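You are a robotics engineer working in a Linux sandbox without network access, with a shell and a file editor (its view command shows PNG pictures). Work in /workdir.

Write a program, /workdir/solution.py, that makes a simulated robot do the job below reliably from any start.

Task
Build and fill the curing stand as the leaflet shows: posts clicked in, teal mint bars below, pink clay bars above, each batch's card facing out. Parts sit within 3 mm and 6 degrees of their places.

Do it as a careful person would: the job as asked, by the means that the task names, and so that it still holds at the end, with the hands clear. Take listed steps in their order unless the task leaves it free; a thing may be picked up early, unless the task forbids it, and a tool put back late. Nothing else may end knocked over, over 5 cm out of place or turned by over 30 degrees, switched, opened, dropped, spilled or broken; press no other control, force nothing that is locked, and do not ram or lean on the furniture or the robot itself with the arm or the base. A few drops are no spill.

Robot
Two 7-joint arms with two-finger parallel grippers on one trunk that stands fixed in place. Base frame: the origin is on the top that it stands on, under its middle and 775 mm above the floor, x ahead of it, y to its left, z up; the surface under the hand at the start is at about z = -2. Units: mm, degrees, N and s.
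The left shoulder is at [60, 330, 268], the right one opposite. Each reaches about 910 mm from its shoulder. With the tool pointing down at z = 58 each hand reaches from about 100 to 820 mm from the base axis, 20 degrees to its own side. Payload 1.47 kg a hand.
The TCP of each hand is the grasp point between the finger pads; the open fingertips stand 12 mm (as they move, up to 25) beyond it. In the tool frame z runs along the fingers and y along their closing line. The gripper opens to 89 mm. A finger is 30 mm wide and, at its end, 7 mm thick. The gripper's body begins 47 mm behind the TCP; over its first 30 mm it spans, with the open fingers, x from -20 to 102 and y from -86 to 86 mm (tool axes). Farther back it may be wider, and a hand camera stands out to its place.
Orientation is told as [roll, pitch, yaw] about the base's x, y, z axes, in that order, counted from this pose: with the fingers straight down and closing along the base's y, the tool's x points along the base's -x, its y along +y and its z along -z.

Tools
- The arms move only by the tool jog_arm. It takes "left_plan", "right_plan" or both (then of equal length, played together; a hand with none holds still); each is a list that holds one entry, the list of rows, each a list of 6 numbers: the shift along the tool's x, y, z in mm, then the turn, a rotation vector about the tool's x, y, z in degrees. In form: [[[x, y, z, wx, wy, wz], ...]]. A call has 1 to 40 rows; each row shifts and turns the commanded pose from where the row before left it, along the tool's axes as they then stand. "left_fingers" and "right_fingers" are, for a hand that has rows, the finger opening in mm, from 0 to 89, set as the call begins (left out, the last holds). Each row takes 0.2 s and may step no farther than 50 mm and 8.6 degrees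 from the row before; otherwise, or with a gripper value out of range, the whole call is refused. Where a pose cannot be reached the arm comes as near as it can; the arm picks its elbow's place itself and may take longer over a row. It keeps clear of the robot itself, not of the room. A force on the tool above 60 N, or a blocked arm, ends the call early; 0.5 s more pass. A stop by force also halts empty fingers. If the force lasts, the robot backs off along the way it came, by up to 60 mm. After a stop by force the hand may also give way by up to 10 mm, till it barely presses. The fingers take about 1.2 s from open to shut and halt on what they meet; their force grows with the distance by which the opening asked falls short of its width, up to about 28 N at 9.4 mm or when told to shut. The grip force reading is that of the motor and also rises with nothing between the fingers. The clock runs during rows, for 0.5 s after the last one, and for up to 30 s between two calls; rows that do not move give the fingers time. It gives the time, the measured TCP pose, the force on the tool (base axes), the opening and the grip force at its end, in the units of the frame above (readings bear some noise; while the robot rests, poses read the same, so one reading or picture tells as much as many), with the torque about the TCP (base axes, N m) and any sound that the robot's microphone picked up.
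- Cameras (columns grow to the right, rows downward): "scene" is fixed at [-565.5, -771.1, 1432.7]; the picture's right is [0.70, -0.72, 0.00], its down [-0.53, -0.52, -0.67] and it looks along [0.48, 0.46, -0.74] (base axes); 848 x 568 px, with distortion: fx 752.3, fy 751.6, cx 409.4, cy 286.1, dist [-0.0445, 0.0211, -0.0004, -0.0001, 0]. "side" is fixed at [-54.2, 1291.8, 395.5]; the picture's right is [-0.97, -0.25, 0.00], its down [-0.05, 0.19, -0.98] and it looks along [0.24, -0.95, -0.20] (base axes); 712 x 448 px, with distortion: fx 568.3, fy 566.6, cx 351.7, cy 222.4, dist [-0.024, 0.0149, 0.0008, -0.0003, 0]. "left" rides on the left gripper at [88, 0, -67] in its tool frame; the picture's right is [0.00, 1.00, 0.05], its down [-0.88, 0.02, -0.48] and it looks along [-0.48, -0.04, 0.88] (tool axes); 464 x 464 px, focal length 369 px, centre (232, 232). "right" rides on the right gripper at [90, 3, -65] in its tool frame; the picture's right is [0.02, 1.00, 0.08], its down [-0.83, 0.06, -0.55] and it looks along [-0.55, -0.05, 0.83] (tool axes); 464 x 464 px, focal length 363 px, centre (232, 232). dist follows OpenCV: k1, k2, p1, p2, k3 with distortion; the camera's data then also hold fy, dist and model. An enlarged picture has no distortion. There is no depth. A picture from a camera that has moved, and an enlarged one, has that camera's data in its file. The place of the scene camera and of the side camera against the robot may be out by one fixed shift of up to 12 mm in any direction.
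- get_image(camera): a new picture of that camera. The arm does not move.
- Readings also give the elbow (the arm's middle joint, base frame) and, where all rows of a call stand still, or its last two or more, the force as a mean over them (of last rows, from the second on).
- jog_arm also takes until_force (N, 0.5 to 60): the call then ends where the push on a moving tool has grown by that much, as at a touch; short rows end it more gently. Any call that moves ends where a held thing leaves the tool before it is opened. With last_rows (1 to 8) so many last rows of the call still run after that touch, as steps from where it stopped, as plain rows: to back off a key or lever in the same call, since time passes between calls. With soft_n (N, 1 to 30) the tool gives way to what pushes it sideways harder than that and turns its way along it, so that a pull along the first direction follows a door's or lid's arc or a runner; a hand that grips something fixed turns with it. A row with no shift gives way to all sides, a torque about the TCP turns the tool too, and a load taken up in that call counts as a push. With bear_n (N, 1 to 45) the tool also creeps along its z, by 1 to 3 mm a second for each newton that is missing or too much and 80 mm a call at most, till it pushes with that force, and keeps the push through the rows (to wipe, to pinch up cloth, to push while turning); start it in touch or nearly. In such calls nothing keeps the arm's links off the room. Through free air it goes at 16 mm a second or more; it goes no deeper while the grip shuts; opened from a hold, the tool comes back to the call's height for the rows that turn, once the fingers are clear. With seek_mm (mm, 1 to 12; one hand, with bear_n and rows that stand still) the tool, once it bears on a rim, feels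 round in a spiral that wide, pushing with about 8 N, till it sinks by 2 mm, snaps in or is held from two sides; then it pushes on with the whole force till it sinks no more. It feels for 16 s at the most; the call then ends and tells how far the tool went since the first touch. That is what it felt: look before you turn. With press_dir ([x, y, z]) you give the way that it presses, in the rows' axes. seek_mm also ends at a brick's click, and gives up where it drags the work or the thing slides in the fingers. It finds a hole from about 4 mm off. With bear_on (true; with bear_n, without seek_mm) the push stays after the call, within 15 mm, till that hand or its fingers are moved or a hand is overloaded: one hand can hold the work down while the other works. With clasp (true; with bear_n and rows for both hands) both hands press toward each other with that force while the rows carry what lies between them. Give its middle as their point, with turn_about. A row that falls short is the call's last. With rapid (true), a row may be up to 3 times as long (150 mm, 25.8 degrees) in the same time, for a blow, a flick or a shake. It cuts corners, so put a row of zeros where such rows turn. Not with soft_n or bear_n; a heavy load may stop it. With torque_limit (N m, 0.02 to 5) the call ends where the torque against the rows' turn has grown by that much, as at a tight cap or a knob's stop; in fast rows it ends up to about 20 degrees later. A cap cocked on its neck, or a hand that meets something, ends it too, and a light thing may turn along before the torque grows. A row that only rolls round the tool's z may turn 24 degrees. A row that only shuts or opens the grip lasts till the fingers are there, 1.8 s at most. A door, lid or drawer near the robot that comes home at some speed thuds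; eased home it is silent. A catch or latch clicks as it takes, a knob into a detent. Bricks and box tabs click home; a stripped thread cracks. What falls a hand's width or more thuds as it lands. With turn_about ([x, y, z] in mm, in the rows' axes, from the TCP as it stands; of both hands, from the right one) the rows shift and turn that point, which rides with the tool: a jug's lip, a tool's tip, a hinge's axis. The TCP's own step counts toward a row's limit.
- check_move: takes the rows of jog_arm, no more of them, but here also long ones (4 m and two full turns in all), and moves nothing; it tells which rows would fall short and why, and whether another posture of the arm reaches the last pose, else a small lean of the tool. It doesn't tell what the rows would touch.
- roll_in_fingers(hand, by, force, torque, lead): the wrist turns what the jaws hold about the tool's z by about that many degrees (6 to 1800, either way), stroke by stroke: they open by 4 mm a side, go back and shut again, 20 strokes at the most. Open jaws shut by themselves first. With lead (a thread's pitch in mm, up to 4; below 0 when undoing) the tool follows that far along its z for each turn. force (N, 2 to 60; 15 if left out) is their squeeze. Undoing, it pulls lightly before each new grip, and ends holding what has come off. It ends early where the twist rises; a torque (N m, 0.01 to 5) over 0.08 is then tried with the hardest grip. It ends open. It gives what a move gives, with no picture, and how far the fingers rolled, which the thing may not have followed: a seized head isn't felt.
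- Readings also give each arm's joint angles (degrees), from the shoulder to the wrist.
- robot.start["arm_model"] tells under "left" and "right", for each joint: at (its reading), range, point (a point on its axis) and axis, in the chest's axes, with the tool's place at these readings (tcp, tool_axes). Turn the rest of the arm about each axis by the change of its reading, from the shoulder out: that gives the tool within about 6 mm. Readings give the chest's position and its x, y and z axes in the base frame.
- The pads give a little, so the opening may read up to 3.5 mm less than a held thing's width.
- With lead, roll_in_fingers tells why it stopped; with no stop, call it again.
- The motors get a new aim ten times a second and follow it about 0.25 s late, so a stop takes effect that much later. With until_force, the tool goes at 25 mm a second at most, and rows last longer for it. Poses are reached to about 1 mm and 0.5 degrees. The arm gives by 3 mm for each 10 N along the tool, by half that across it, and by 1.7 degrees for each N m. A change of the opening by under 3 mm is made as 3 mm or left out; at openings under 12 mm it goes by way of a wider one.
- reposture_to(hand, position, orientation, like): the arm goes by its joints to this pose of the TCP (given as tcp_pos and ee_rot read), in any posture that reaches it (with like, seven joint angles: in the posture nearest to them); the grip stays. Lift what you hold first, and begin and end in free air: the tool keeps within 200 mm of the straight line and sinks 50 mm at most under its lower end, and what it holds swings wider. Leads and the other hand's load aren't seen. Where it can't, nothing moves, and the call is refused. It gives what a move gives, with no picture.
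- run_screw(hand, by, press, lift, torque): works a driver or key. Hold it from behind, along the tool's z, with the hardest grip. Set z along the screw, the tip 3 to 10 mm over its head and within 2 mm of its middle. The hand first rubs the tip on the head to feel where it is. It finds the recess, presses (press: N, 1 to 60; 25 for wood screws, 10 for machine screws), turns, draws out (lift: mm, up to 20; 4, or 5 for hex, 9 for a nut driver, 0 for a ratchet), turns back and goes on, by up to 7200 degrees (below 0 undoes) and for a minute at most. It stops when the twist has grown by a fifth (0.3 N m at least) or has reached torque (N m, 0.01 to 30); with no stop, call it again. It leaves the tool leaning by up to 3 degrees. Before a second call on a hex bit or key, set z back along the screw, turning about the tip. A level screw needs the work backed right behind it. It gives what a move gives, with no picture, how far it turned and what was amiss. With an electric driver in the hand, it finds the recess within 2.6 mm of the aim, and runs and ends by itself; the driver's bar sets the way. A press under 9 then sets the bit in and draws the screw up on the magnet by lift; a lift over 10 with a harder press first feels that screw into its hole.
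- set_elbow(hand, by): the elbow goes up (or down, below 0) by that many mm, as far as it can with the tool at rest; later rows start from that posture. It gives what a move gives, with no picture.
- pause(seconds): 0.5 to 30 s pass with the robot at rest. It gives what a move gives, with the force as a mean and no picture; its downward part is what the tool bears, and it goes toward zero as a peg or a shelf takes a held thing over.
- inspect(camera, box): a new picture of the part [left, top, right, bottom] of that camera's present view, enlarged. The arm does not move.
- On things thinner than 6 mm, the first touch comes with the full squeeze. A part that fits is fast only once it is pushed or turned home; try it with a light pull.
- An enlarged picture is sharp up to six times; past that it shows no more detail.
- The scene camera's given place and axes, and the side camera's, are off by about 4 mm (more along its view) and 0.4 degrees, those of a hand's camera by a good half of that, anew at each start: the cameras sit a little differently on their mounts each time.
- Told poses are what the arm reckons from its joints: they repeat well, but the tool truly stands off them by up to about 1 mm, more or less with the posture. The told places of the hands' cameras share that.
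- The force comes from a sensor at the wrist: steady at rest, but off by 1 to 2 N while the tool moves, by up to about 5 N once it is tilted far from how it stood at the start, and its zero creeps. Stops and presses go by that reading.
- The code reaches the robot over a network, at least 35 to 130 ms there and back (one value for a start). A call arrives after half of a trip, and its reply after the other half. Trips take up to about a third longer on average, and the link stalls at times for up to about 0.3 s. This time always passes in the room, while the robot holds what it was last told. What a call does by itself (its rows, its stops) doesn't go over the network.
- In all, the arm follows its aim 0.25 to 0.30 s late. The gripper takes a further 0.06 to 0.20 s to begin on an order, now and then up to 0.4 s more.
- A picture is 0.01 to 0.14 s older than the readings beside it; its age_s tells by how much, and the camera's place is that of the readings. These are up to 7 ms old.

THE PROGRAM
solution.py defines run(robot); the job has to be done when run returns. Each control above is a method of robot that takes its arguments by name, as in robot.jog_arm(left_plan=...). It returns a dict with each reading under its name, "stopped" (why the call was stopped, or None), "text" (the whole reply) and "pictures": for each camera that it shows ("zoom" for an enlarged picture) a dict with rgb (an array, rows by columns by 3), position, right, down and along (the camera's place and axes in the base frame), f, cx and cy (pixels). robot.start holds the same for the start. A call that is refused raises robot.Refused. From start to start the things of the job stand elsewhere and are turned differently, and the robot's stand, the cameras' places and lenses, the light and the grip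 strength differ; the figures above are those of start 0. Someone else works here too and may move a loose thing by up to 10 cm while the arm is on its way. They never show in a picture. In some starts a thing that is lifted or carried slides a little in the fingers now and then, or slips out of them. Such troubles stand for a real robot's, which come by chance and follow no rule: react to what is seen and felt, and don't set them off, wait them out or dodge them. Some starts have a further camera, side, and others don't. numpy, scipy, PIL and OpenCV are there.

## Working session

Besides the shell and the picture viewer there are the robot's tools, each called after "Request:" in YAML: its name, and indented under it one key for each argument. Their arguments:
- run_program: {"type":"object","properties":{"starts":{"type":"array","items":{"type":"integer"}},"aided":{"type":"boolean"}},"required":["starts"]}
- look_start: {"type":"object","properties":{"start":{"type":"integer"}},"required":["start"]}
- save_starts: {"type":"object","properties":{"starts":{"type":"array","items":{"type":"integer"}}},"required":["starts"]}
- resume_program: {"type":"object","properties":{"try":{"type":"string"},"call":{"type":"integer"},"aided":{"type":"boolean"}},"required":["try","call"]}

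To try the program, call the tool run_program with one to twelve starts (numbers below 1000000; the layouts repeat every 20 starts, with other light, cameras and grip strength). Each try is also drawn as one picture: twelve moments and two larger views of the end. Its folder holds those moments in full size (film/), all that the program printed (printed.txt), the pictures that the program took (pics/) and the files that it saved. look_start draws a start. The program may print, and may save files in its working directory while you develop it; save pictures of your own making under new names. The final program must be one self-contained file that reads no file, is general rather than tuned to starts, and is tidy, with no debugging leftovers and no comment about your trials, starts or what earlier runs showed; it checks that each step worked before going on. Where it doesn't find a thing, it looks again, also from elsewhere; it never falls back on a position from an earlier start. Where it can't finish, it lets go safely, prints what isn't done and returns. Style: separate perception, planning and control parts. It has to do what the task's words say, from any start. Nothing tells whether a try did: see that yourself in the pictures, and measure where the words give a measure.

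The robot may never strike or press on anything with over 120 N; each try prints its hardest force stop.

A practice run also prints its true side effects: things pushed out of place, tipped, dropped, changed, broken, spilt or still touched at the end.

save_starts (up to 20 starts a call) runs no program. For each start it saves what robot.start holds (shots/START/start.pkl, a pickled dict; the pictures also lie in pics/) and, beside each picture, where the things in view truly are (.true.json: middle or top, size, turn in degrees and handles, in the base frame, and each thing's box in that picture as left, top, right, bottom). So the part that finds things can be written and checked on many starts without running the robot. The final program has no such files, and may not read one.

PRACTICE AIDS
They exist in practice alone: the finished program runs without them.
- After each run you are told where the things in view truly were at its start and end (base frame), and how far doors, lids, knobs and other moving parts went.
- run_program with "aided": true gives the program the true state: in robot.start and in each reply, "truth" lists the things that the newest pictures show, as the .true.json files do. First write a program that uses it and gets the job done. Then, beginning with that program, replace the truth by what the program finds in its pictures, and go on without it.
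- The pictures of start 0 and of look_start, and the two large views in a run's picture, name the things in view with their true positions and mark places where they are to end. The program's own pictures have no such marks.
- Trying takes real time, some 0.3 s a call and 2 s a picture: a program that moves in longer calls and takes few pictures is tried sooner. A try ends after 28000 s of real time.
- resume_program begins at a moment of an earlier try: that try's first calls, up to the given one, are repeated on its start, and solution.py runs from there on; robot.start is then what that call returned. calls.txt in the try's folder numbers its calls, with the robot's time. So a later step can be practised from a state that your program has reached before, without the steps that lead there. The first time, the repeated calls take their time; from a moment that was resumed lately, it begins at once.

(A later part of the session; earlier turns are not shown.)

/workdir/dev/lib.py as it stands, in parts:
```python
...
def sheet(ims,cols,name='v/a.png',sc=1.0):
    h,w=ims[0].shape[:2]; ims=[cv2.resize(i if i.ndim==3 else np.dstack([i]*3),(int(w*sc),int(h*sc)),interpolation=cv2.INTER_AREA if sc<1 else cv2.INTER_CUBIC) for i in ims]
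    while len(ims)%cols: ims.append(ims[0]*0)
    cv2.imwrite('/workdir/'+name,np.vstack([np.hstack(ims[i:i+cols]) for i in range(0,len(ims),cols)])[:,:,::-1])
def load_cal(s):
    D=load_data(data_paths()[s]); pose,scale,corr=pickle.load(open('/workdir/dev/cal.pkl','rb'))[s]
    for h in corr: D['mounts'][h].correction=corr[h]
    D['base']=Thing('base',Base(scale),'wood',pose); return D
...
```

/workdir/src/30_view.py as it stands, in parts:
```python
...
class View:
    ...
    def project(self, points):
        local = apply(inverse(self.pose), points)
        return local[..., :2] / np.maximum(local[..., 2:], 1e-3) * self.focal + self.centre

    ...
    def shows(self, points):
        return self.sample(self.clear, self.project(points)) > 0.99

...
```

```bash
cd /workdir && cat src/32_fit.py src/33_search.py
```

```text
# ======================================================================================
# Perception: fitting shapes to the edges in pictures
# ======================================================================================

SCATTER = np.r_[np.zeros((1, 6)), np.random.default_rng(0).normal(size=(250, 6))]
RESTING = np.array([8.0, 8.0, 0.7, 0.1, 0.1, 10.0])
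LOOSE = np.array([8.0, 8.0, 8.0, 12.0, 12.0, 12.0])


class Matches:
    """The steps in a picture that lie near the edges of a thing, with their distances in mm."""

    def __init__(self, view, thing, reach, screens=()):
        edges = thing.shape.edges(apply(inverse(thing.pose), view.eye))
        points = apply(thing.pose, edges.points)
        tangents, outward = (vectors @ thing.pose[:3, :3].T for vectors in (edges.tangents, edges.outward))
        normals = unit(np.cross(tangents, points - view.eye))
        normals[(normals * outward).sum(1) < 0] *= -1
        seen = view.shows(points) & view.shows(points + 1.5 * normals)
        seen[seen] = ~hidden(view.eye, points[seen], [box.grown(-0.9) for box in thing.screens] + list(screens))
        self.view, self.points, self.normals, self.outline = view, points[seen], normals[seen], outward[seen].any(1)
        self.importance = 0.25 + 0.75 * self.outline
        self.pixels = view.project(self.points)
        across = view.project(self.points + self.normals) - self.pixels
        self.pixel_size = 1 / np.maximum(np.linalg.norm(across, axis=1), 1e-3)
        self.offsets, self.strengths = self.steps(unit(across), reach, thing.colour)

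    def steps(self, across, reach, colour):
        count = int(np.clip(reach / self.pixel_size.min(initial=9), 3, 45)) + 3
        ticks = np.arange(-count, count + 1)
        lines = self.pixels[:, None] + ticks[:, None] * across[:, None]
        values = self.view.sample(self.view.smooth, lines)
        slope = np.linalg.norm(values[:, 2:] - values[:, :-2], axis=2)[:, 1:-1]
        before, here, after = slope[:, :-2], slope[:, 1:-1], slope[:, 2:]
        peaks = (here > before) & (here >= after)
        offsets = ticks[3:-3] + peaks * 0.5 * (before - after) / np.minimum(before - 2 * here + after, -1e-6)
        strengths = ramp(here, 5, 25)
        if self.outline.any():
            inside = self.view.sample(getattr(self.view.colours, colour), lines[self.outline])
            strengths[self.outline] *= 0.08 + 0.92 * ramp(inside[:, :-6] - inside[:, 6:], 0.05, 0.5)
        return offsets * self.pixel_size[:, None], strengths * peaks

    def targets(self, moved, blur):
        """For points that have moved by so much: the step that each is drawn to, and how surely."""
        blur = np.maximum(blur, 0.7 * self.pixel_size)[:, None]
        weights = self.strengths * np.exp(-0.5 * ((self.offsets - moved[:, None]) / blur) ** 2)
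        total = weights.sum(1) + 1e-9
        targets = (weights * self.offsets).sum(1) / total
        doubt = (weights * ((self.offsets - targets[:, None]) / blur) ** 2).sum(1) / total
        return targets, total / (total + 0.25), doubt

    def agreement(self):
        """For each point, from 0 to 1, how well a step lies right on it."""
        return np.minimum(self.targets(np.zeros(len(self.points)), 0.6)[1] / 0.75, 1)

    def merit(self, moved, blur):
        """For each column of moves, how many points come to lie near a step."""
        width = max(blur / np.median(self.pixel_size), 1.0)
        near = ndimage.gaussian_filter1d(self.strengths, width, axis=1, mode="constant") * 2.5 * width
        cells = np.rint(moved / self.pixel_size[:, None]).astype(int) + near.shape[1] // 2
        near = np.take_along_axis(np.pad(near, ((0, 0), (1, 1))), np.clip(cells + 1, 0, near.shape[1] + 1), 1)
        return self.importance @ (near / (near + 0.5))

    def levers(self, frame):
        """How far each point moves across its edge for each of the six nudges of a frame."""
        twists = np.radians(np.cross(self.points - origin(frame), self.normals))
        return np.c_[self.normals @ frame[:3, :3], twists @ frame[:3, :3]]


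def solve_matches(matches, levers, spread, pull, reach, guess=0.0):
    """The change of the unknowns that lays the edges on the steps, with pull expected within spread.

    An outline may look a little wide or narrow in each picture, which is solved for as well.
    """
    count = len(spread)
    rows = [np.c_[lever, np.outer(match.outline * match.pixel_size, swell)]
            for match, lever, swell in zip(matches, levers, np.eye(len(matches)))]
    stiffness = 1 / np.r_[spread, np.full(len(matches), 0.35)] ** 2
    pull, change = np.r_[pull, np.zeros(len(matches))], np.zeros(len(stiffness))
    change[:count] = guess
    for blur in np.geomspace(reach / 2, reach / 6, 5):
        normal, drive = np.diag(stiffness), stiffness * pull
        for match, row in zip(matches, rows):
            target, trust, doubt = match.targets(row @ change, blur)
            trust = trust / (1 + 12 * doubt)
            weight = trust * min(1, 40 / (trust.sum() + 1)) / (0.15 ** 2 + (0.4 * match.pixel_size) ** 2)
            normal, drive = normal + row.T @ (weight[:, None] * row), drive + row.T @ (weight * target)
        change = np.linalg.solve(normal, drive)
    return change[:count]


def fit(thing, views, spread, frame=None, reaches=(6.0, 3.0, 1.5), screens=()):
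    """The thing moved onto its edges in the views. It may be off by about spread along and about the frame's axes."""
    frame = shift(*thing.position) if frame is None else frame
    start, moved = inverse(frame) @ thing.pose, np.zeros(6)
    for reach in reaches:
        matches = [match for match in (Matches(view, thing, reach, screens) for view in views) if len(match.points)]
        levers, guess = [match.levers(frame @ shift(*moved[:3])) for match in matches], np.zeros(6)
        if matches and reach == reaches[0]:
            extent = np.minimum(spread, 0.5 * reach / np.maximum(abs(np.concatenate(levers)).max(0), 1e-3))
            for share in (1.0, 0.4):
                trials = guess + share * SCATTER * extent
                merits = sum(match.merit(lever @ trials.T, share * reach / 5) for match, lever in zip(matches, levers))
                guess = trials[np.argmax(merits * (1 - 0.01 * ((trials / spread) ** 2).sum(1)))]
            reach = reach / 2
        moved += solve_matches(matches, levers, spread, -moved, reach, guess)
        thing = thing.at(frame @ nudge(moved) @ start)
    return thing


def support(thing, views, screens=()):
    """The share of the thing's edges in sight that the views confirm; outlines count most."""
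    matches = [Matches(view, thing, 1.5, screens) for view in views]
    return sum(match.importance @ match.agreement() for match in matches) / (3 + sum(match.importance.sum() for match in matches))


def calibrate(base, views, fingertips, reaches):
    """Finds place and scale of the base and corrects the cameras' mounts.

    The views show the base. The fingertips are pairs of a view and the fingers in it.
    """
    mounts = list(dict.fromkeys(view.mount for view, _ in fingertips))
    spread = np.r_[20, 20, 20, 0.03, 0.03, 5, 0.1, 0.1, np.tile([2.0, 2.0, 3.5, 0.25, 0.25, 0.25], len(mounts)),
                   np.full(3 * len(views), 0.5)]
    for reach in reaches:
        matches = [Matches(view, thing, reach) for view, thing in [(view, base) for view in views] + fingertips]
        levers = []
        for match, chosen in zip(matches, np.eye(len(matches), len(views))):
            stretch = apply(inverse(base.pose), match.points) * (match.normals @ base.pose[:3, :3]) / base.shape.scale
            of_base = np.c_[match.levers(base.pose), stretch[:, :2].sum(1), stretch[:, 2]] * chosen.sum()
            of_mounts = [-match.levers(match.view.pose) * (mount is match.view.mount) for mount in mounts]
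            levers.append(np.hstack([of_base, *of_mounts, np.kron(chosen, match.normals)]))
        pull = np.concatenate([step_between(base.pose, levelled(base.pose)), 1 - base.shape.scale[1:],
                               *(step_between(mount.correction, np.eye(4)) for mount in mounts), np.zeros(3 * len(views))])
        change = solve_matches(matches, levers, spread, pull, reach)
        base = Thing(base.name, Base(base.shape.scale + change[[6, 6, 7]]), base.colour, base.pose @ nudge(change))
        for index, mount in enumerate(mounts):
            mount.correction = mount.correction @ nudge(change[8 + 6 * index:])
    return base.at(levelled(base.pose))


# ======================================================================================
# Perception: searching for things
# ======================================================================================

class Volume:
    """A grid of points in a cuboid, each with the mean of what the views say about it."""
    SPACING = np.array([3.0, 3.0, 4.0])

    def __init__(self, views, opinion, area, explained=()):
        self.frame = area.pose @ shift(*-area.size / 2) @ np.diag([*self.SPACING, 1])
        self.to_cells = np.linalg.inv(self.frame)
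        counts = (area.size / self.SPACING).astype(int) + 1
        sums = np.zeros((*counts[::-1], 2), np.float32)
        for view in views:
            weight = view.clear * (1 - view.cover(explained)) * view.cover([area.grown(8)])
            picture = np.dstack([cv2.GaussianBlur(opinion(view.colours), (0, 0), 1.0) * weight, weight])
            matrix = view.matrix @ self.frame
            for level, layer in enumerate(sums if weight.any() else []):
                plane = np.c_[matrix[:, :2], matrix[:, 2] * level + matrix[:, 3]]
                layer += cv2.warpPerspective(picture, plane, counts[:2], flags=cv2.INTER_LINEAR | cv2.WARP_INVERSE_MAP)
        self.seen = sums[..., 1].T
        self.values = sums[..., 0].T / np.maximum(self.seen, 1)

    def at(self, points):
        cells = np.rint(apply(self.to_cells, points)).astype(int)
        inside = ((cells >= 0) & (cells < self.values.shape)).all(-1)
        return inside * self.values[tuple(np.moveaxis(cells * inside[..., None], -1, 0))]

    @cached_property
    def filled(self):
        return apply(self.frame, np.argwhere(self.values > 0.3))

    def guesses(self, shape, turns, floor=None):
        """Poses at which the shape fills the volume and stands out, best first. With a floor, it rests on that."""
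        inside, outside = shape.probes
        found = []
        for turned in turns:
            within, around = apply(turned, inside), apply(turned, outside)
            spots = np.concatenate([self.filled - probe for probe in within[[0, -1]]])
            if floor is None:
                spots = spots[::1 + len(spots) // 800]
            else:
                height = floor - shape.underside(turned)
                spots = spots[abs(spots[:, 2] - height) <= self.SPACING[2] / 2] * [1, 1, 0] + height * EZ
            for every in (len(within) // 4, 1):
                fill = self.at(spots[:, None] + within[every // 2::every]).mean(1)
                spots, fill = spots[fill > 0.35], fill[fill > 0.35]
            scores = fill - 0.6 * self.at(spots[:, None] + around).mean(1)
            while len(scores) and scores.max() > 0.55:
                best = spots[scores.argmax()]
                found.append((scores.max(), shift(*best) @ turned))
                apart = np.linalg.norm(spots - best, axis=1) > 18
                spots, scores = spots[apart], scores[apart]
        poses = []
        for _, pose in sorted(found, key=lambda entry: -entry[0]):
            if all(np.linalg.norm(origin(pose) - origin(other)) > 16 for other in poses):
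                poses.append(pose)
        return poses

    def score(self, thing):
        within, around = (self.at(apply(thing.pose, probes)).mean() for probes in thing.shape.probes)
        return within - 0.6 * around


def overlap(boxes, others):
    """How deep two sets of cuboids reach into each other; below zero they are apart."""
    return -Obstacles(others).gaps(np.eye(4), boxes)[0]


def search(kind, views, area, floor, solids, most, tumbled=False):
    """Up to so many things of a kind in the area, resting on the floor or, if tumbled, lying anyhow."""
    volume = Volume(views, lambda colours: colours.evidence(kind.colour), area)
    shape, guesses = kind.shape, []
    for stance, yaws in shape.STANCES:
        poses = volume.guesses(shape, [turn(z=yaw) @ stance for yaw in yaws], floor)
        guesses += [(pose, RESTING) for pose in poses[:2 * most + 2]]
    if tumbled:
        for turns in np.array_split(ANY_TURNS, 8):
            guesses += [(pose, LOOSE) for pose in volume.guesses(shape, turns)[:most + 1]]
    rated = []
    for pose, spread in guesses:
        if overlap(kind.at(pose).boxes, solids) < 9:
            near = [view for view in views if view.shows(apply(pose, shape.probes[0])).mean() > 0.3]
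            thing = fit(kind.at(pose), near, spread, screens=solids)
            rated.append((support(thing, near, solids) + 0.4 * volume.score(thing), thing))
    found = []
    for rating, thing in sorted(rated, key=lambda entry: -entry[0]):
        DEBUG.append((rating, thing))
        taken = solids + [box for other in found for box in other.boxes]
        if rating > 0.85 and len(found) < most and overlap(thing.boxes, taken) < 4:
            found.append(thing)
    return found


ANY_TURNS = np.array([turn(*vector) for vector in Rotation.random(1600, random_state=0).as_rotvec(degrees=True)])
DEBUG = []


def find_base(views):
    """The rough place and scale of the base on the top that the robot stands on, or None."""
    volume = Volume(views, lambda colours: colours.evidence("wood"), Box.spanning(np.eye(4), (50, -750, 0), (900, 750, 9)))
    solid = ndimage.uniform_filter(volume.values[:, :, 1], 35)
    cells = np.argwhere(solid > max(solid.max() - 0.25, 0.3))[::2]
    spots = apply(volume.frame, np.c_[cells, np.full(len(cells), 2.2)])
    best, base = 0.8, None
    for size in np.arange(0.78, 1.2, 0.04) if len(spots) else []:
        shape = Base(np.array([size, size, 1]))
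        for yaw in range(-180, 0, 3):
            within, around = (volume.at(spots[:, None] + apply(turn(z=yaw), probes)).mean(1) for probes in shape.probes)
            scores = within - 0.6 * around
            if scores.max() > best:
                best, base = scores.max(), Thing("base", shape, "wood", level_pose(spots[scores.argmax()], yaw))
    return base


def find_table(views, ground):
    """The table top as a slab, square to the frame on it under the base."""
    half = np.array([900.0, 750.0, 0.0])
    bare = Volume(views, lambda colours: colours.table, Box(ground, 2 * half))
    light = Volume(views, lambda colours: colours.light.astype(np.float32), Box(ground, 2 * half))
    unseen = bare.seen[:, :, 0] < 0.9
    xs, ys = (np.arange(count) * 3.0 - start for count, start in zip(unseen.shape, half))

    def edge(places, share, least):
        beyond = places[(places > least) & (share.filled(0) < 0.4)]
        return beyond.min(initial=places.max())

    shares = np.ma.array(bare.values[:, :, 0], mask=unseen)
    across = shares[:, abs(ys + 50) < 280].mean(1)
    left, right = -edge(-xs, across, 450), edge(xs, across, 450)
    inner = (xs > left) & (xs < right)
    profile = np.ma.median(np.ma.array(light.values[:, :, 0], mask=unseen)[inner & (abs(xs) > 330)], axis=0).filled(9)
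    rise = ndimage.gaussian_filter1d(np.minimum(profile, 0.6), 1.5, order=1)
    back = ys[np.argmax(rise * (ys > 250))]
    return Box.spanning(ground, (left, -edge(-ys, shares[inner].mean(0), 350), -40), (right, back, 0))


def find_leaflet(views, ground):
    """The middle of the leaflet's lower edge as a frame like that under the base, and its width."""
    paper = Volume(views, lambda colours: colours.white, Box.spanning(ground, (-450, 20, 0), (450, 330, 0)))
    xs, lines = np.arange(-420.0, 421.0, 3.0), []
    for yaw, back in itertools.product(range(-12, 13), range(70, 260, 3)):
        frame = ground @ shift(y=back) @ turn(z=yaw)
        behind, before = (paper.at(apply(frame, lattice(xs, [y], [0]))) for y in (4, -4))
        lines.append(((behind - before).sum(), frame))
    frame = max(lines, key=lambda line: line[0])[1]
    white = np.max([paper.at(apply(frame, lattice(xs, [y], [0]))) for y in (6, 14)], 0) > 0.5
    labels, _ = ndimage.label(ndimage.binary_closing(white, np.ones(31)))
    if not labels.any():
        return None
    span = xs[labels == np.bincount(labels[labels > 0]).argmax()]
    return frame @ shift(x=span.mean()), np.ptp(span)


def find_clutter(views, table, explained):
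    """Cuboids around whatever else stands on the table."""
    area = Box.spanning(table.pose, np.r_[12 - table.size[:2] / 2, table.size[2] / 2 + 2], np.r_[table.size[:2] / 2 - 12, 180])
    volume = Volume(views, lambda colours: 1 - colours.table, area, [box.grown(4) for box in explained])
    solid = volume.values > 0.75
    labels, count = ndimage.label(ndimage.binary_opening(solid[:, :, :8].all(2), np.ones((6, 6))))
    boxes = []
    for label in range(1, count + 1):
        cells = np.argwhere(labels == label)
        levels = np.cumprod(solid[labels == label].mean(0) > 0.15).sum()
        low, high = np.r_[cells.min(0) - 2, 0] * volume.SPACING, np.r_[cells.max(0) + 2, levels + 2] * volume.SPACING
        boxes.append(Box.spanning(area.pose @ shift(*-area.size / 2), low, high))
    return boxes
```

```bash
cd /workdir && cat src/50_space.py src/60_arm.py dev/lib.py dev/t_base.py dev/t_search.py dev/tail_data.py
```

```text
# ======================================================================================
# Planning: free space, postures and routes
# ======================================================================================

FAR = 60.0


def separation(poses_a, halves_a, poses_b, halves_b):
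    """For pairs of cuboids, the widest gap along any axis that can part them."""
    axes_a, axes_b = poses_a[:, :3, :3].transpose(0, 2, 1), poses_b[:, :3, :3].transpose(0, 2, 1)
    crossed = np.cross(axes_a[:, :, None], axes_b[:, None]).reshape(-1, 9, 3)
    axes = unit(np.concatenate([axes_a, axes_b, crossed + 1e-6], 1))
    between = abs(axes @ (poses_a - poses_b)[:, :3, 3:])
    spans = abs(axes @ poses_a[:, :3, :3]) @ halves_a[..., None] + abs(axes @ poses_b[:, :3, :3]) @ halves_b[..., None]
    return (between - spans)[..., 0].max(1)


class Obstacles:
    """Cuboids that the hands and their loads must keep off."""

    def __init__(self, boxes):
        self.boxes = boxes
        self.poses, self.halves = stack_boxes(boxes)

    def distances(self, points):
        """From points of any shape to each cuboid."""
        local = np.einsum("...ki,kij->...kj", points[..., None, :] - self.poses[:, :3, 3], self.poses[:, :3, :3])
        return np.linalg.norm(np.maximum(abs(local) - self.halves, 0), axis=-1)

    def gaps(self, tools, shape):
        """For each tool pose, the least gap of the cuboids that ride on the tool."""
        local, halves = stack_boxes(shape)
        placed = np.reshape(tools, (-1, 1, 4, 4)) @ local
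        close = self.distances(placed[..., :3, 3]) < np.linalg.norm(halves, axis=1)[:, None] + FAR / 2
        pose, part, other = np.nonzero(close)
        gaps = np.full(len(placed), FAR / 2)
        if len(pose):
            np.minimum.at(gaps, pose, separation(placed[pose, part], halves[part], self.poses[other], self.halves[other]))
        return gaps


class Space:
    """Where one arm can be, among the obstacles and the rest of the robot."""
    MOST_FOLDED = 174.0
    TRAVEL_GAP = 22.0

    def __init__(self, chain, obstacles, other_arm):
        self.chain, self.obstacles = chain, obstacles
        self.others = np.r_[other_arm, MAST_BALLS]

    def room(self, joints):
        """For each posture, how much room the arm has beyond what it needs."""
        joints = np.atleast_2d(joints)
        centres, radii, tools = self.chain.balls(joints), ARM_BALLS[:, 4], self.chain.tool(joints)
        column, girth = centres[:, COLUMN_BALLS], radii[COLUMN_BALLS]
        robot = np.concatenate([column, np.tile(self.others[:, :3], (len(joints), 1, 1))], 1)
        in_tool = (robot - tools[:, None, :3, 3]) @ tools[:, :3, :3]
        hand = HAND_SHAPE.distances(in_tool).min(2) - np.r_[girth, self.others[:, 3]]
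        wrist = np.linalg.norm(centres[:, WRIST_BALLS, None] - column[:, None], axis=3) - girth - radii[WRIST_BALLS, None]
        links = np.linalg.norm(centres[:, 8:, None] - self.others[:, :3], axis=3) - self.others[:, 3] - radii[8:, None]
        room = self.obstacles.distances(centres[:, 11:]).min(2) - radii[11:]
        return np.min([hand.min(1) - 24, wrist.min((1, 2)) - 20, links.min((1, 2)) - 25, room.min(1) - 15,
                       4 * (self.MOST_FOLDED - joints[:, 3]), 4 * (joints[:, 3] - 28)], axis=0)

    def strain(self, joints):
        """How awkward each posture is; infinite where the arm has no room."""
        room = self.room(joints)
        cost = (abs(joints[:, 2]) / 40 + np.maximum(0, 18 - self.chain.slack(joints)).sum(1) / 6
                + np.maximum(0, 20 - abs(joints[:, 5])) / 8 + np.maximum(0, 30 - room) / 12)
        return np.where((room > 0) & (self.chain.slack(joints).min(1) > 2), cost, np.inf)

    def posture(self, poses, near=None):
        """The best posture for the first pose from which straight moves reach the others, and its cost."""
        first = joints = self.chain.postures(poses[0])
        if not len(first):
            return None, np.inf
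        cost = self.strain(first)
        for pose in poses[1:]:
            joints, reached = self.chain.solve(pose, joints, rounds=8)
            cost = np.maximum(cost, np.where(reached, self.strain(joints), np.inf))
        if near is not None:
            cost = cost + abs(first - near).max(1) / 200
        best = np.argmin(cost)
        return (first[best], cost[best]) if np.isfinite(cost[best]) else (None, np.inf)

    def passable(self, start, end, shape):
        """Whether all joints can turn evenly from one posture to the other."""
        joints = np.linspace(start, end, 3 + int(max(abs(end - start)[:6].max() / 2.5, abs(end - start)[6] / 8)))
        tools = self.chain.tool(joints)
        path = tools[:, :3, 3]
        chord = np.linspace(path[0], path[-1], len(path))
        if np.linalg.norm(path - chord, axis=1).max() > 170 or path[:, 2].min() < chord[:, 2].min() - 35:
            return False
        gaps, room = self.obstacles.gaps(tools, shape), self.room(joints)
        needed = np.minimum(*(gaps[i] - 3 + 0.1 * np.linalg.norm(path - path[i], axis=1) for i in (0, -1)))
        return bool((gaps >= np.minimum(needed, self.TRAVEL_GAP)).all() and room.min() >= min(0, *room[[0, -1]]) - 4)

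    def waypoints(self, start, goal):
        """Postures above both ends, and drawn-in postures between them."""
        found = []
        for joints in (start, goal):
            pose = self.chain.tool(joints)[0]
            away = [raised(pose, height) for height in (45, 100, 170, 260)] + [raised(pose @ shift(z=-110), 40)]
            for target in away:
                solved, reached = self.chain.solve(target, joints)
                found += list(solved[reached])
        swings = [joints[0] + joints[2] for joints in (start, (start + goal) / 2, goal)]
        for swing, roll in zip(swings, np.linspace(start[6], goal[6], 3)):
            found += [np.array([swing, lift, 0, fold, 0, 180 - lift - fold, roll])
                      for lift, fold in ((-25, 135), (-45, 120))]
        found = np.array(found)
        return list(found[np.isfinite(self.strain(found))])

    def route(self, start, goal, shape):
        """The postures to pass on the quickest free way, or None."""
        if self.passable(start, goal, shape):
            return [goal]
        nodes = np.array([start, goal] + self.waypoints(start, goal))
        times = 1 + abs(nodes[:, None] - nodes).max(2) / 50
        times[0, 1] = times[1, 0] = np.inf
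        checked = set()
        while True:
            lengths, onward = csgraph.dijkstra(times, indices=1, return_predecessors=True)
            if not np.isfinite(lengths[0]):
                return None
            way = [0]
            while way[-1] != 1:
                way.append(onward[way[-1]])
            for leg in set(zip(way, way[1:])) - checked:
                checked.add(leg)
                if not self.passable(nodes[leg[0]], nodes[leg[1]], shape):
                    times[leg] = times[leg[::-1]] = np.inf
                    break
            else:
                return list(nodes[way[1:]])


def gripper_shape(opening):
    return finger_boxes(opening) + hand_boxes(opening)


HAND_SHAPE = Obstacles(gripper_shape(45.0))


# ======================================================================================
# Control: arms and cameras
# ======================================================================================

class Trouble(Exception):
    """A step did not work out; the job looks again and goes on."""


class Rig:
    """The robot and its latest readings."""

    def __init__(self, robot):
        self.robot = robot
        self.readings = dict(robot.start)
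        self.arms = [Arm(self, hand) for hand in HANDS]
        self.fixed_cameras = [name for name in robot.start["pictures"] if name not in HANDS]

    def call(self, control, **arguments):
        reply = getattr(self.robot, control)(**arguments)
        self.readings.update(reply)
        return reply

    def other(self, arm):
        return self.arms[1 - self.arms.index(arm)]

    def balls(self, looking=None):
        """Balls that cover the robot, but for the hand that looks."""
        bodies = [arm.chain.body(arm.joints)[:len(ARM_BALLS) if arm is looking else None] for arm in self.arms]
        return np.concatenate(bodies + [MAST_BALLS])

    def fixed_views(self):
        return [View(self.robot.get_image(camera=name)["pictures"][name], self.balls()) for name in self.fixed_cameras]


class Arm:
    """One arm with its gripper and camera."""
    STILL = [0.0] * 6

    def __init__(self, rig, hand):
        self.rig, self.hand = rig, hand
        start = rig.robot.start
        self.chain = Chain(start["arm_model"][hand], np.array(start["chest position"]))
        picture = rig.robot.get_image(camera=hand)["pictures"][hand]
        self.mount = Mount(inverse(self.pose) @ camera_pose(picture))
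        self.focal, self.centre = picture["f"], np.array([picture["cx"], picture["cy"]])
        self.picture_size = np.array(picture["rgb"].shape[1::-1])
        self.load = []

    def reading(self, name):
        return np.array(self.rig.readings[f"{self.hand}_{name}"], float)

    @property
    def pose(self):
        pose = shift(*self.reading("tcp_pos"))
        pose[:3, :3] = Rotation.from_euler("xyz", self.reading("ee_rot"), degrees=True).as_matrix()
        return pose @ TOOL_DOWN

    @property
    def joints(self):
        return self.reading("joint angles")

    @property
    def opening(self):
        return float(self.reading("width"))

    @property
    def force(self):
        return self.reading("force")

    @property
    def shape(self):
        return gripper_shape(self.opening) + self.load

    def jog(self, rows, opening=None, **options):
        """Plays the rows, in several calls if need be, and returns the last reply."""
        if opening is not None:
            options[f"{self.hand}_fingers"] = float(np.clip(opening, 0, FULL_OPENING))
        for first in range(0, len(rows), 40):
            options[f"{self.hand}_plan"] = [np.array(rows[first:first + 40], float).tolist()]
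            reply = self.rig.call("jog_arm", **options)
            if reply["stopped"]:
                break
        return reply

    def rows_through(self, poses, stride=25.0, swing=7.0):
        """Rows from the present pose through the given ones, none longer than stride and swing."""
        rows = []
        for start, end in zip([self.pose] + poses, poses):
            step = step_between(start, end)
            count = 1 + int(max(np.linalg.norm(step[:3]) / stride, np.linalg.norm(step[3:]) / swing))
            marks = [blend(start, end, share) for share in np.linspace(0, 1, count + 1)]
            rows += [step_between(a, b) for a, b in zip(marks, marks[1:])]
        return rows

    def slide(self, pose, opening=None, stride=25.0, rest=0, **options):
        """Moves straight to a pose and stands still for some rows."""
        return self.jog(self.rows_through([pose], stride) + [self.STILL] * rest, opening, **options)

    def can_pass(self, poses):
        """Asks the robot whether straight moves through the poses are in reach."""
        rows = np.array(self.rows_through(poses, stride=500, swing=90)[:40]).tolist()
        return "fall short" not in self.rig.robot.check_move(**{f"{self.hand}_plan": [rows]})["text"]

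    def set_fingers(self, opening):
        return self.jog([self.STILL] * 2, opening)

    def reposture(self, joints):
        """Goes to a posture by the joints. Returns the reply, or None if the robot declines."""
        pose = self.chain.tool(joints)[0]
        angles = Rotation.from_matrix((pose @ TOOL_DOWN)[:3, :3]).as_euler("xyz", degrees=True)
        try:
            return self.rig.call("reposture_to", hand=self.hand, position=origin(pose).tolist(),
                                 orientation=angles.tolist(), like=joints.tolist())
        except self.rig.robot.Refused:
            return None

    def settle(self):
        return self.rig.call("pause", seconds=0.5)

    def view(self, points=None):
        """A picture from the hand, enlarged around the given points if there are any."""
        if points is None:
            picture = self.rig.robot.get_image(camera=self.hand)["pictures"][self.hand]
        else:
            local = apply(inverse(self.pose @ self.mount.pose), points)
            pixels = local[:, :2] / np.maximum(local[:, 2:], 10) * self.focal + self.centre
            low, high = np.clip([pixels.min(0), pixels.max(0)], 0, self.picture_size)
            half = np.clip((high - low).max() / 2, self.picture_size.min() / 11, self.picture_size.min() / 2)
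            middle = np.clip((low + high) / 2, half, self.picture_size - half)
            box = [int(edge) for edge in np.r_[middle - half, middle + half]]
            picture = self.rig.robot.inspect(camera=self.hand, box=box)["pictures"]["zoom"]
        return View(picture, self.rig.balls(self), self.mount, self.opening)


import glob,pickle,sys,os,time
_skip=os.environ.get('SKIP','')
for _f in sorted(glob.glob('/workdir/src/*.py')):
    exec(compile(open(_f).read(),_f,'exec'))
np.set_printoptions(precision=2,suppress=True,linewidth=170)
def load_data(path):
    D=pickle.load(open(path,'rb')); mounts={}; V=[]
    for tag,hand,d in D['views']:
        v=View.__new__(View); v.__dict__.update(d); v.mount=mounts.setdefault(hand,Mount(d['mount'])) if hand else Mount(); v.tag=tag; v.hand=hand; V.append(v)
    D['views']=V; D['mounts']=mounts; D['start']=int(path.split('start')[1].split('/')[0]); return D
def data_paths():
    d={}
    for p in sorted(glob.glob('/workdir/runs/*/data.pkl')): d[int(p.split('start')[1].split('/')[0])]=p
    return dict(sorted(d.items()))
def sheet(ims,cols,name='v/a.png',sc=1.0):
    h,w=ims[0].shape[:2]; ims=[cv2.resize(i if i.ndim==3 else np.dstack([i]*3),(int(w*sc),int(h*sc)),interpolation=cv2.INTER_AREA if sc<1 else cv2.INTER_CUBIC) for i in ims]
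    while len(ims)%cols: ims.append(ims[0]*0)
    cv2.imwrite('/workdir/'+name,np.vstack([np.hstack(ims[i:i+cols]) for i in range(0,len(ims),cols)])[:,:,::-1])
def load_cal(s):
    D=load_data(data_paths()[s]); pose,scale,corr=pickle.load(open('/workdir/dev/cal.pkl','rb'))[s]
    for h in corr: D['mounts'][h].correction=corr[h]
    D['base']=Thing('base',Base(scale),'wood',pose); return D
def overlay(v,things,sc=1.0,boxes=()):
    im=cv2.resize(v.rgb,None,fx=sc,fy=sc,interpolation=cv2.INTER_CUBIC)
    for t in things:
        m=Matches(v,t,1.5)
        for q,a in zip((m.pixels+.5)*sc-.5,m.agreement()): cv2.circle(im,tuple((q*8).round().astype(int)),8,(255,255,0) if a>.5 else (255,0,255),-1,cv2.LINE_AA,3)
    for b in boxes:
        c=(v.project(b.corners())+.5)*sc-.5
        if abs(c).max()>5000: continue
        for i in range(8):
            for k in (1,2,4):
                if not i&k: cv2.line(im,tuple((c[i]*8).astype(int)),tuple((c[i|k]*8).astype(int)),(0,160,255),1,cv2.LINE_AA,3)
    return im
exec(open('/workdir/dev/lib.py').read())
def find_base(views):
    vol=Volume(views,lambda v:v.colours.evidence('wood'),Box.spanning(np.eye(4),(100,-600,0),(850,600,9)))
    solid=ndimage.uniform_filter(vol.values[:,:,1],35); 
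    c=np.argwhere(solid>solid.max()-0.25); pos=apply(vol.frame,np.c_[c,np.full(len(c),2.2)])[::2]
    best=[]
    for sc in np.arange(.82,1.16,.04):
        sh=Base(np.array([sc,sc,1]))
        for yaw in range(-180,0,3):
            f,s=vol.scores(sh,turn(z=yaw),pos); i=s.argmax(); best.append((s[i],f[i],sc,yaw,pos[i]))
    s,f,sc,yaw,p=max(best,key=lambda b:b[0])
    return Thing('base',Base(np.array([sc,sc,1])),'wood',level_pose(p,yaw)),s,f
if __name__=='__main__':
  out={}
  for s,p in data_paths().items():
    D=load_data(p); V=D['views']; t=time.time(); b,sc,f=find_base([v for v in V if v.tag=='first']); t1=time.time()
    F=[(v,Thing('f',Fingertips(v.opening),'',v.tool)) for v in V if v.tag=='finger']
    for v,_ in F: v.opening=None; v.robot_balls=[]
    b1=calibrate(b,[v for v in V if v.tag=='first'],F,(10,6,3,1.5)); c1=[m.correction.copy() for m in D['mounts'].values()]
    b2=calibrate(b1,[v for v in V if v.tag in('cal','first','survey')],F,(10,6,3));b2=calibrate(b2,[v for v in V if v.tag in('calz','first','survey')],F,(3,1.5,1)); T=D['truth']
    post=[t for t in T if 'post' in t['name']][0]; sh=[t for t in T if t['name']=='upper shelf'][0]
    print(s,'%.2f %.2f'%(sc,f),(b.position-b2.position).round(1),(b1.position-b2.position).round(1),'sxy err %.4f'%(b2.shape.scale[0]-sh['size'][0]/326),'sz err %.3f'%(b2.shape.scale[2]-post['size'][2]/119),'z err %.1f'%(b2.position[2]-14*b2.shape.scale[2]-sh['foot_top_z'][0]),*[step_between(np.eye(4),m.correction) for m in D['mounts'].values()],'sup %.2f'%support(b2,[v for v in V if v.tag=='calz']),'fs %.2f'%min(support(t,[v]) for v,t in F),'t %.1f %.1f'%(t1-t,time.time()-t1))
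    out[s]=(b2.pose,b2.shape.scale,{h:m.correction for h,m in D['mounts'].items()})
  pickle.dump(out,open('/workdir/dev/cal.pkl','wb'))
exec(open('/workdir/dev/lib.py').read())
ims=[]
for s in (map(int,sys.argv[1:]) if sys.argv[1:] else data_paths()):
    D=load_cal(s); b=D['base']; sc=b.shape.scale; V=[v for v in D['views'] if v.tag in('first','survey','cal')]; T=D['truth']
    ground=b.pose@shift(z=-14*sc[2]); floor=ground[2,3]; t=[time.time()]
    table=find_table(V,ground); lf,w=find_leaflet(V,ground); t.append(time.time())
    leaf=[Box.spanning(lf@turn(x=-18),(-w/2-5,0,0),(w/2+5,150,.78*w))]
    solids=b.boxes+leaf; area=lambda h:Box(table.pose@shift(z=20+h/2-5),np.r_[table.size[:2],h]); found=[]; msg=''
    for kind,n,h,fl in ((Thing('upper shelf',Shelf(sc),'wood'),1,30,0),(Thing('mint soap bar',Bar(sc),'mint'),6,90,0),(Thing('clay soap bar',Bar(sc),'clay'),6,90,0),(Thing('shelf post',Post(sc),'brown'),4,160,4),(Thing('card',CardRest(sc),'wood'),2,30,0)):
        DEBUG.clear(); F=search(kind,V,area(h),floor+fl*sc[2],solids,n); t.append(time.time()); found+=F
        rej=[r for r,x in DEBUG if x not in F and overlap(x.boxes,solids+[q for f in F for q in f.boxes])<4]
        solids=solids+[q for f in F for q in f.boxes]
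        tt=[x for x in T if kind.name in x['name']]
        off=np.array([0,-8*sc[0],0]) if 'upper' in kind.name else np.zeros(3)
        err=max([min([np.linalg.norm((apply(f.pose,off)-x['centre'])[:3 if 'bar' in kind.name else 2]) for f in F]+[99]) for x in tt])
        msg+=' | %d e%.1f %.2f/%.2f'%(len(F),err,min([r for r,x in DEBUG if x in F]+[9]),max(rej+[0]))+('!!' if len(F)<n or err>2.5 else '')
    cl=find_clutter(V,table,solids); t.append(time.time())
    c=apply(inverse(ground),table.corners())/sc
    print(s,msg,'tab',c.min(0)[:2].round(),c.max(0)[:2].round(),'lf %d'%w,len(cl),np.diff(t).round(1))
    ims+=[overlay(v,found,1,leaf+cl+[table]) for v in V[1:2]]
sheet(ims[:20],5,sc=.8)
import pickle, time
def aim(arm,target,dist,yaw,pitch,row=-0.1):
    P=tool_pose([0,0,0],yaw,pitch); return shift(*(np.array(target)-apply(P@arm.mount.pose,dist*unit([0,row,1]))))@P
def run(robot):
    rig=Rig(robot); D={'views':[]}; truth={}
    def addtruth(r):
        for t in r.get('truth',[]): truth[(t['name'],round(t['centre'][0]/8),round(t['centre'][1]/8))]=t
    for n in ('get_image','inspect'):
        def w(f):
            def g(**k):
                r=f(**k); addtruth(r); return r
            return g
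        setattr(robot,n,w(getattr(robot,n)))
    addtruth(robot.start)
    cards=[t for t in truth.values() if 'card' in t['name']]
    z0=min(t['foot_top_z'][0] for t in truth.values())
    S=level_pose([*np.mean([c['centre'][:2] for c in cards],0),z0],cards[0]['yaw'])
    obst=Obstacles([Box.spanning(S,(-900,-700,-50),(900,400,135)),Box.spanning(S,(-260,130,0),(260,400,230)),Box.spanning(S,(-260,190,0),(260,400,320)),Box.spanning(S,(-1500,330,0),(1500,500,1500))])
    def go(arm,poses,costs=None):
        o=rig.other(arm); sp=Space(arm.chain,obst,o.chain.body(o.joints))
        t=time.time(); opts=[sp.posture([P],arm.joints) if obst.gaps(P,arm.shape)[0]>10 else (None,np.inf) for P in poses]
        c=np.array([x[1] for x in opts])+(0 if costs is None else costs)
        for i in np.argsort(c)[:4]:
            if not np.isfinite(c[i]): break
            way=sp.route(arm.joints,opts[i][0],arm.shape)
            if way is None: print('no route'); continue
            tp=time.time()-t
            for q in way:
                t0=rig.readings['time']; dq=abs(q-arm.joints).max(); r=arm.reposture(q)
                if r is None: print('REFUSED',arm.hand,arm.joints.round(),q.round()); break
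                print('leg',arm.hand,'plan %.2f'%tp,'dq',round(dq),'dt',round(r['time']-t0,1),r['stopped'],q.round())
            else:
                arm.settle(); return True
        print('FAILED',arm.hand,origin(poses[0]).round()); return False
    def keep(tag,v,hand=None): D['views'].append((tag,hand,v.__dict__.copy()|{'mount':v.mount.told}))
    def down(arm): 
        a=arm.mount.pose[:3,:3]@unit([0,-0.1,1]); return np.degrees(np.arctan2(-a[0],a[2]))
    for arm,s in zip(rig.arms,(1,-1)):
        if go(arm,[aim(arm,[400,s*130,0],600,-s*25,down(arm)-16)]): keep('first',arm.view(),arm.hand)
    for arm,s in zip(rig.arms,(-1,1)):
        for u,v in [(170,-270),(170,20),(450,60),(450,-250)]:
            if go(arm,[aim(arm,apply(S,[s*u,v,0]),520,y,down(arm)) for y in range(0,360,45)]): keep('survey',arm.view(),arm.hand)
        go(arm,[tool_pose([60+220*np.cos(np.radians(a)),-s*(330+220*np.sin(np.radians(a))),420],180-s*a+y) for a in (80,105,130) for y in (0,90,-90)])
    for v in rig.fixed_views(): keep('fixed',v)
    yaw=heading(S[:3,1])
    for arm,s in zip(rig.arms,(-1,1)):
        for y,p,d in [(s*20,0,400),(s*90,-5,420),(s*160,25,400),(s*90,45,400)]:
            if go(arm,[aim(arm,apply(S,[0,0,20]),d,yaw+y+e,p,-0.2) for e in (0,20,-20)],np.array([0,1,1])):
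                keep('cal',arm.view(),arm.hand)
                for e in (-1,1): keep('calz',arm.view(apply(S,[e*150,0,20])+60*BALL_POINTS),arm.hand)
        for w in (30,89):
            arm.set_fingers(w)
            for e in (-1,1): keep('finger',arm.view(apply(arm.pose,[0,e*(w/2+3),fingertip_depth(w)-8]+20*BALL_POINTS)),arm.hand)
        go(arm,[tool_pose([60+220*np.cos(np.radians(a)),-s*(330+220*np.sin(np.radians(a))),420],180-s*a+y) for a in (80,105,130) for y in (0,90,-90)])
    D['truth']=list(truth.values()); D['S']=S
    pickle.dump(D,open('data.pkl','wb'))
    print(' '*3000)
```

View /workdir/start0/pics/000_scene.png

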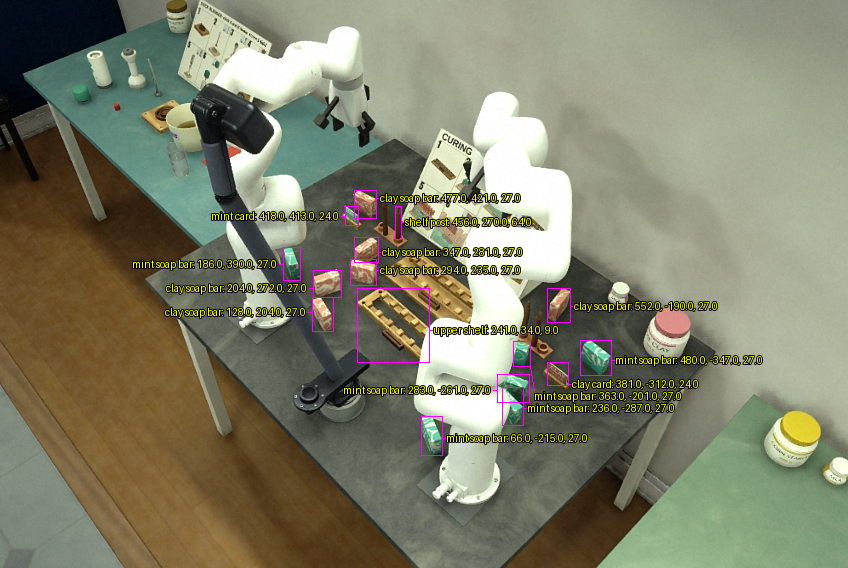

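```bash
cd /workdir && cat > dev/v_cards.py <<'EOF'
exec(open('/workdir/dev/lib.py').read())
ims=[]
for s in map(int,sys.argv[1:]):
    D=load_cal(s); V=[v for v in D['views'] if v.tag in('first','survey','cal')]
    for t in [x for x in D['truth'] if 'card' in x['name']]:
        c=np.array(t['centre']); k=0
        for v in V:
            if v.shows(c[None])[0] and k<5:
                p=v.project(c); M=np.array([[2.5,0,100-2.5*p[0]],[0,2.5,80-2.5*p[1]]]); ims.append(cv2.warpAffine(v.rgb,M,(200,160),flags=cv2.INTER_CUBIC)); k+=1
        while k<5: ims.append(np.zeros((160,200,3),np.uint8)); k+=1
sheet(ims,10,sc=0.9)
EOF
python3 dev/v_cards.py 0 2 4 6 7 8 11; cat dev/tail_phys2.py dev/phys_head.py
```

```text
import pickle, time
def run(robot):
    rig=Rig(robot); L,R=rig.arms; SC=np.array([.9,.9,1.025]); S=level_pose([389.01,50.61,-1.4],-92.89)
    at=lambda *p: apply(S,np.array(p)*SC)
    obst=Obstacles([Box.spanning(S,(-900,-700,-50),(900,400,100))])
    def log(n,a,r):
        print(n,'t',r['time'],'pos',origin(a.pose).round(1),'F',a.force,'T',a.reading('wrist_torque'),'w',a.opening,a.reading('grip_force'),'stop:',r['stopped'],[l for l in r['text'].split('\n') if not l.startswith(('left','right','time','chest'))],[k for k in r if not k.startswith(('left','right'))] if n=='close' else '')
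    def go(arm,P):
        o=rig.other(arm); sp=Space(arm.chain,obst,o.chain.body(o.joints)); q,c=sp.posture([P],arm.joints)
        if q is None: print('no posture',origin(P))
        for w in sp.route(arm.joints,q,arm.shape): arm.reposture(w)
    def pic(n,a,pts=None):
        r=robot.get_image(camera=a.hand); cv2.imwrite(n+'.png',r['pictures'][a.hand]['rgb'][:,:,::-1]); pickle.dump((r['pictures'][a.hand],{k:v for k,v in rig.readings.items() if k!='pictures'}),open(n+'.pkl','wb'))
        print(' ',n,[(t['name'],t['centre'],t['yaw'],t['tilt']) for t in r['truth'] if np.linalg.norm(np.array(t['centre'][:2])-origin(a.pose)[:2])<45])
    def pick(n,a,G,op,up=130):
        go(a,raised(G,up)); a.slide(raised(G,60),op); pic(n+'_hover',a); a.slide(G,stride=10,rest=1); pic(n+'_open',a)
        log('close',a,a.set_fingers(0)); pic(n+'_shut',a); log('lift',a,a.slide(raised(G,up),stride=15,rest=3)); pic(n+'_lift',a)

    a=R
    def err(P): return step_between(P,a.pose).round(2)
    P=tool_pose(at(0,-50,60)+[0,0,12],-92.89)
    rng=np.random.default_rng(0)
    for mode in ('plain','bob','wiggle'):
        for trial in range(3):
            H=shift(*rng.uniform(-15,15,2),70)@P; a.slide(raised(H,25)); a.slide(H,stride=8,rest=1); print(mode,err(H))
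            for i in range(5):
                if mode=='plain': a.slide(H)
                elif mode=='bob': a.jog(a.rows_through([raised(H,4),H],2.5))
                else:
                    w=[H@shift(s*m,s*m,0) for m,s in zip((2,1.6,1.2,.9,.6,.3),(1,-1)*3)]
                    a.jog(a.rows_through(w+[H]))
                print('    ',err(H))
    a.slide(raised(P,60)); a.slide(raised(P,22))
    # corner first: low corner at tool -x (far from the camera)
    corner=shift(-27,0,12+43)   # in tool frame
    def tilted(depth,along,tilt): return raised(P,10.25-depth)@corner@shift(x=along)@turn(y=tilt)@inverse(corner)
    H=tilted(-2.5,2.5,6); print('other corner z',apply(H,[27,0,55]),apply(H,[-27,0,55]))
    for i in range(4): a.slide(H,stride=4); print(err(H))
    pic('c0',a)
    log('dip',a,a.slide(tilted(3.5,2.5,6),stride=1.5,until_force=3)); pic('c1',a)
    log('side',a,a.slide(tilted(3.5,-.9,6),stride=1.5,rest=2)); 
    log('level',a,a.jog(a.rows_through([tilted(4,-.9,0)],1.5,1.5)+[a.STILL]*2)); pic('c2',a)
    log('down',a,a.slide(tilted(11.5,0,0),stride=2,until_force=5)); log('rest',a,a.settle())
    B=shift(0,0,50); C=a.pose
    for t in (2,4,6,8): log('lean%d'%t,a,a.slide(C@B@turn(x=t)@inverse(B) if apply(inverse(S),origin(C@B@turn(x=t)@inverse(B)))[1]<-45 else C@B@turn(x=-t)@inverse(B),rest=2))
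    log('open',a,a.set_fingers(6)); a.slide(a.pose@shift(z=-100)); pic('c3',a)
    print(' '*3000)
import pickle, time
def run(robot):
    rig=Rig(robot); L,R=rig.arms; SC=np.array([.9,.9,1.025]); S=level_pose([389.01,50.61,-1.4],-92.89)
    at=lambda *p: apply(S,np.array(p)*SC)
    obst=Obstacles([Box.spanning(S,(-900,-700,-50),(900,400,100))])
    def log(n,a,r):
        print(n,'t',r['time'],'pos',origin(a.pose).round(1),'F',a.force,'T',a.reading('wrist_torque'),'w',a.opening,a.reading('grip_force'),'stop:',r['stopped'],[l for l in r['text'].split('\n') if not l.startswith(('left','right','time','chest'))],[k for k in r if not k.startswith(('left','right'))] if n=='close' else '')
    def go(arm,P):
        o=rig.other(arm); sp=Space(arm.chain,obst,o.chain.body(o.joints)); q,c=sp.posture([P],arm.joints)
        if q is None: print('no posture',origin(P))
        for w in sp.route(arm.joints,q,arm.shape): arm.reposture(w)
    def pic(n,a,pts=None):
        r=robot.get_image(camera=a.hand); cv2.imwrite(n+'.png',r['pictures'][a.hand]['rgb'][:,:,::-1]); pickle.dump((r['pictures'][a.hand],{k:v for k,v in rig.readings.items() if k!='pictures'}),open(n+'.pkl','wb'))
        print(' ',n,[(t['name'],t['centre'],t['yaw'],t['tilt']) for t in r['truth'] if np.linalg.norm(np.array(t['centre'][:2])-origin(a.pose)[:2])<45])
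    def pick(n,a,G,op,up=130):
        go(a,raised(G,up)); a.slide(raised(G,60),op); pic(n+'_hover',a); a.slide(G,stride=10,rest=1); pic(n+'_open',a)
        log('close',a,a.set_fingers(0)); pic(n+'_shut',a); log('lift',a,a.slide(raised(G,up),stride=15,rest=3)); pic(n+'_lift',a)
```

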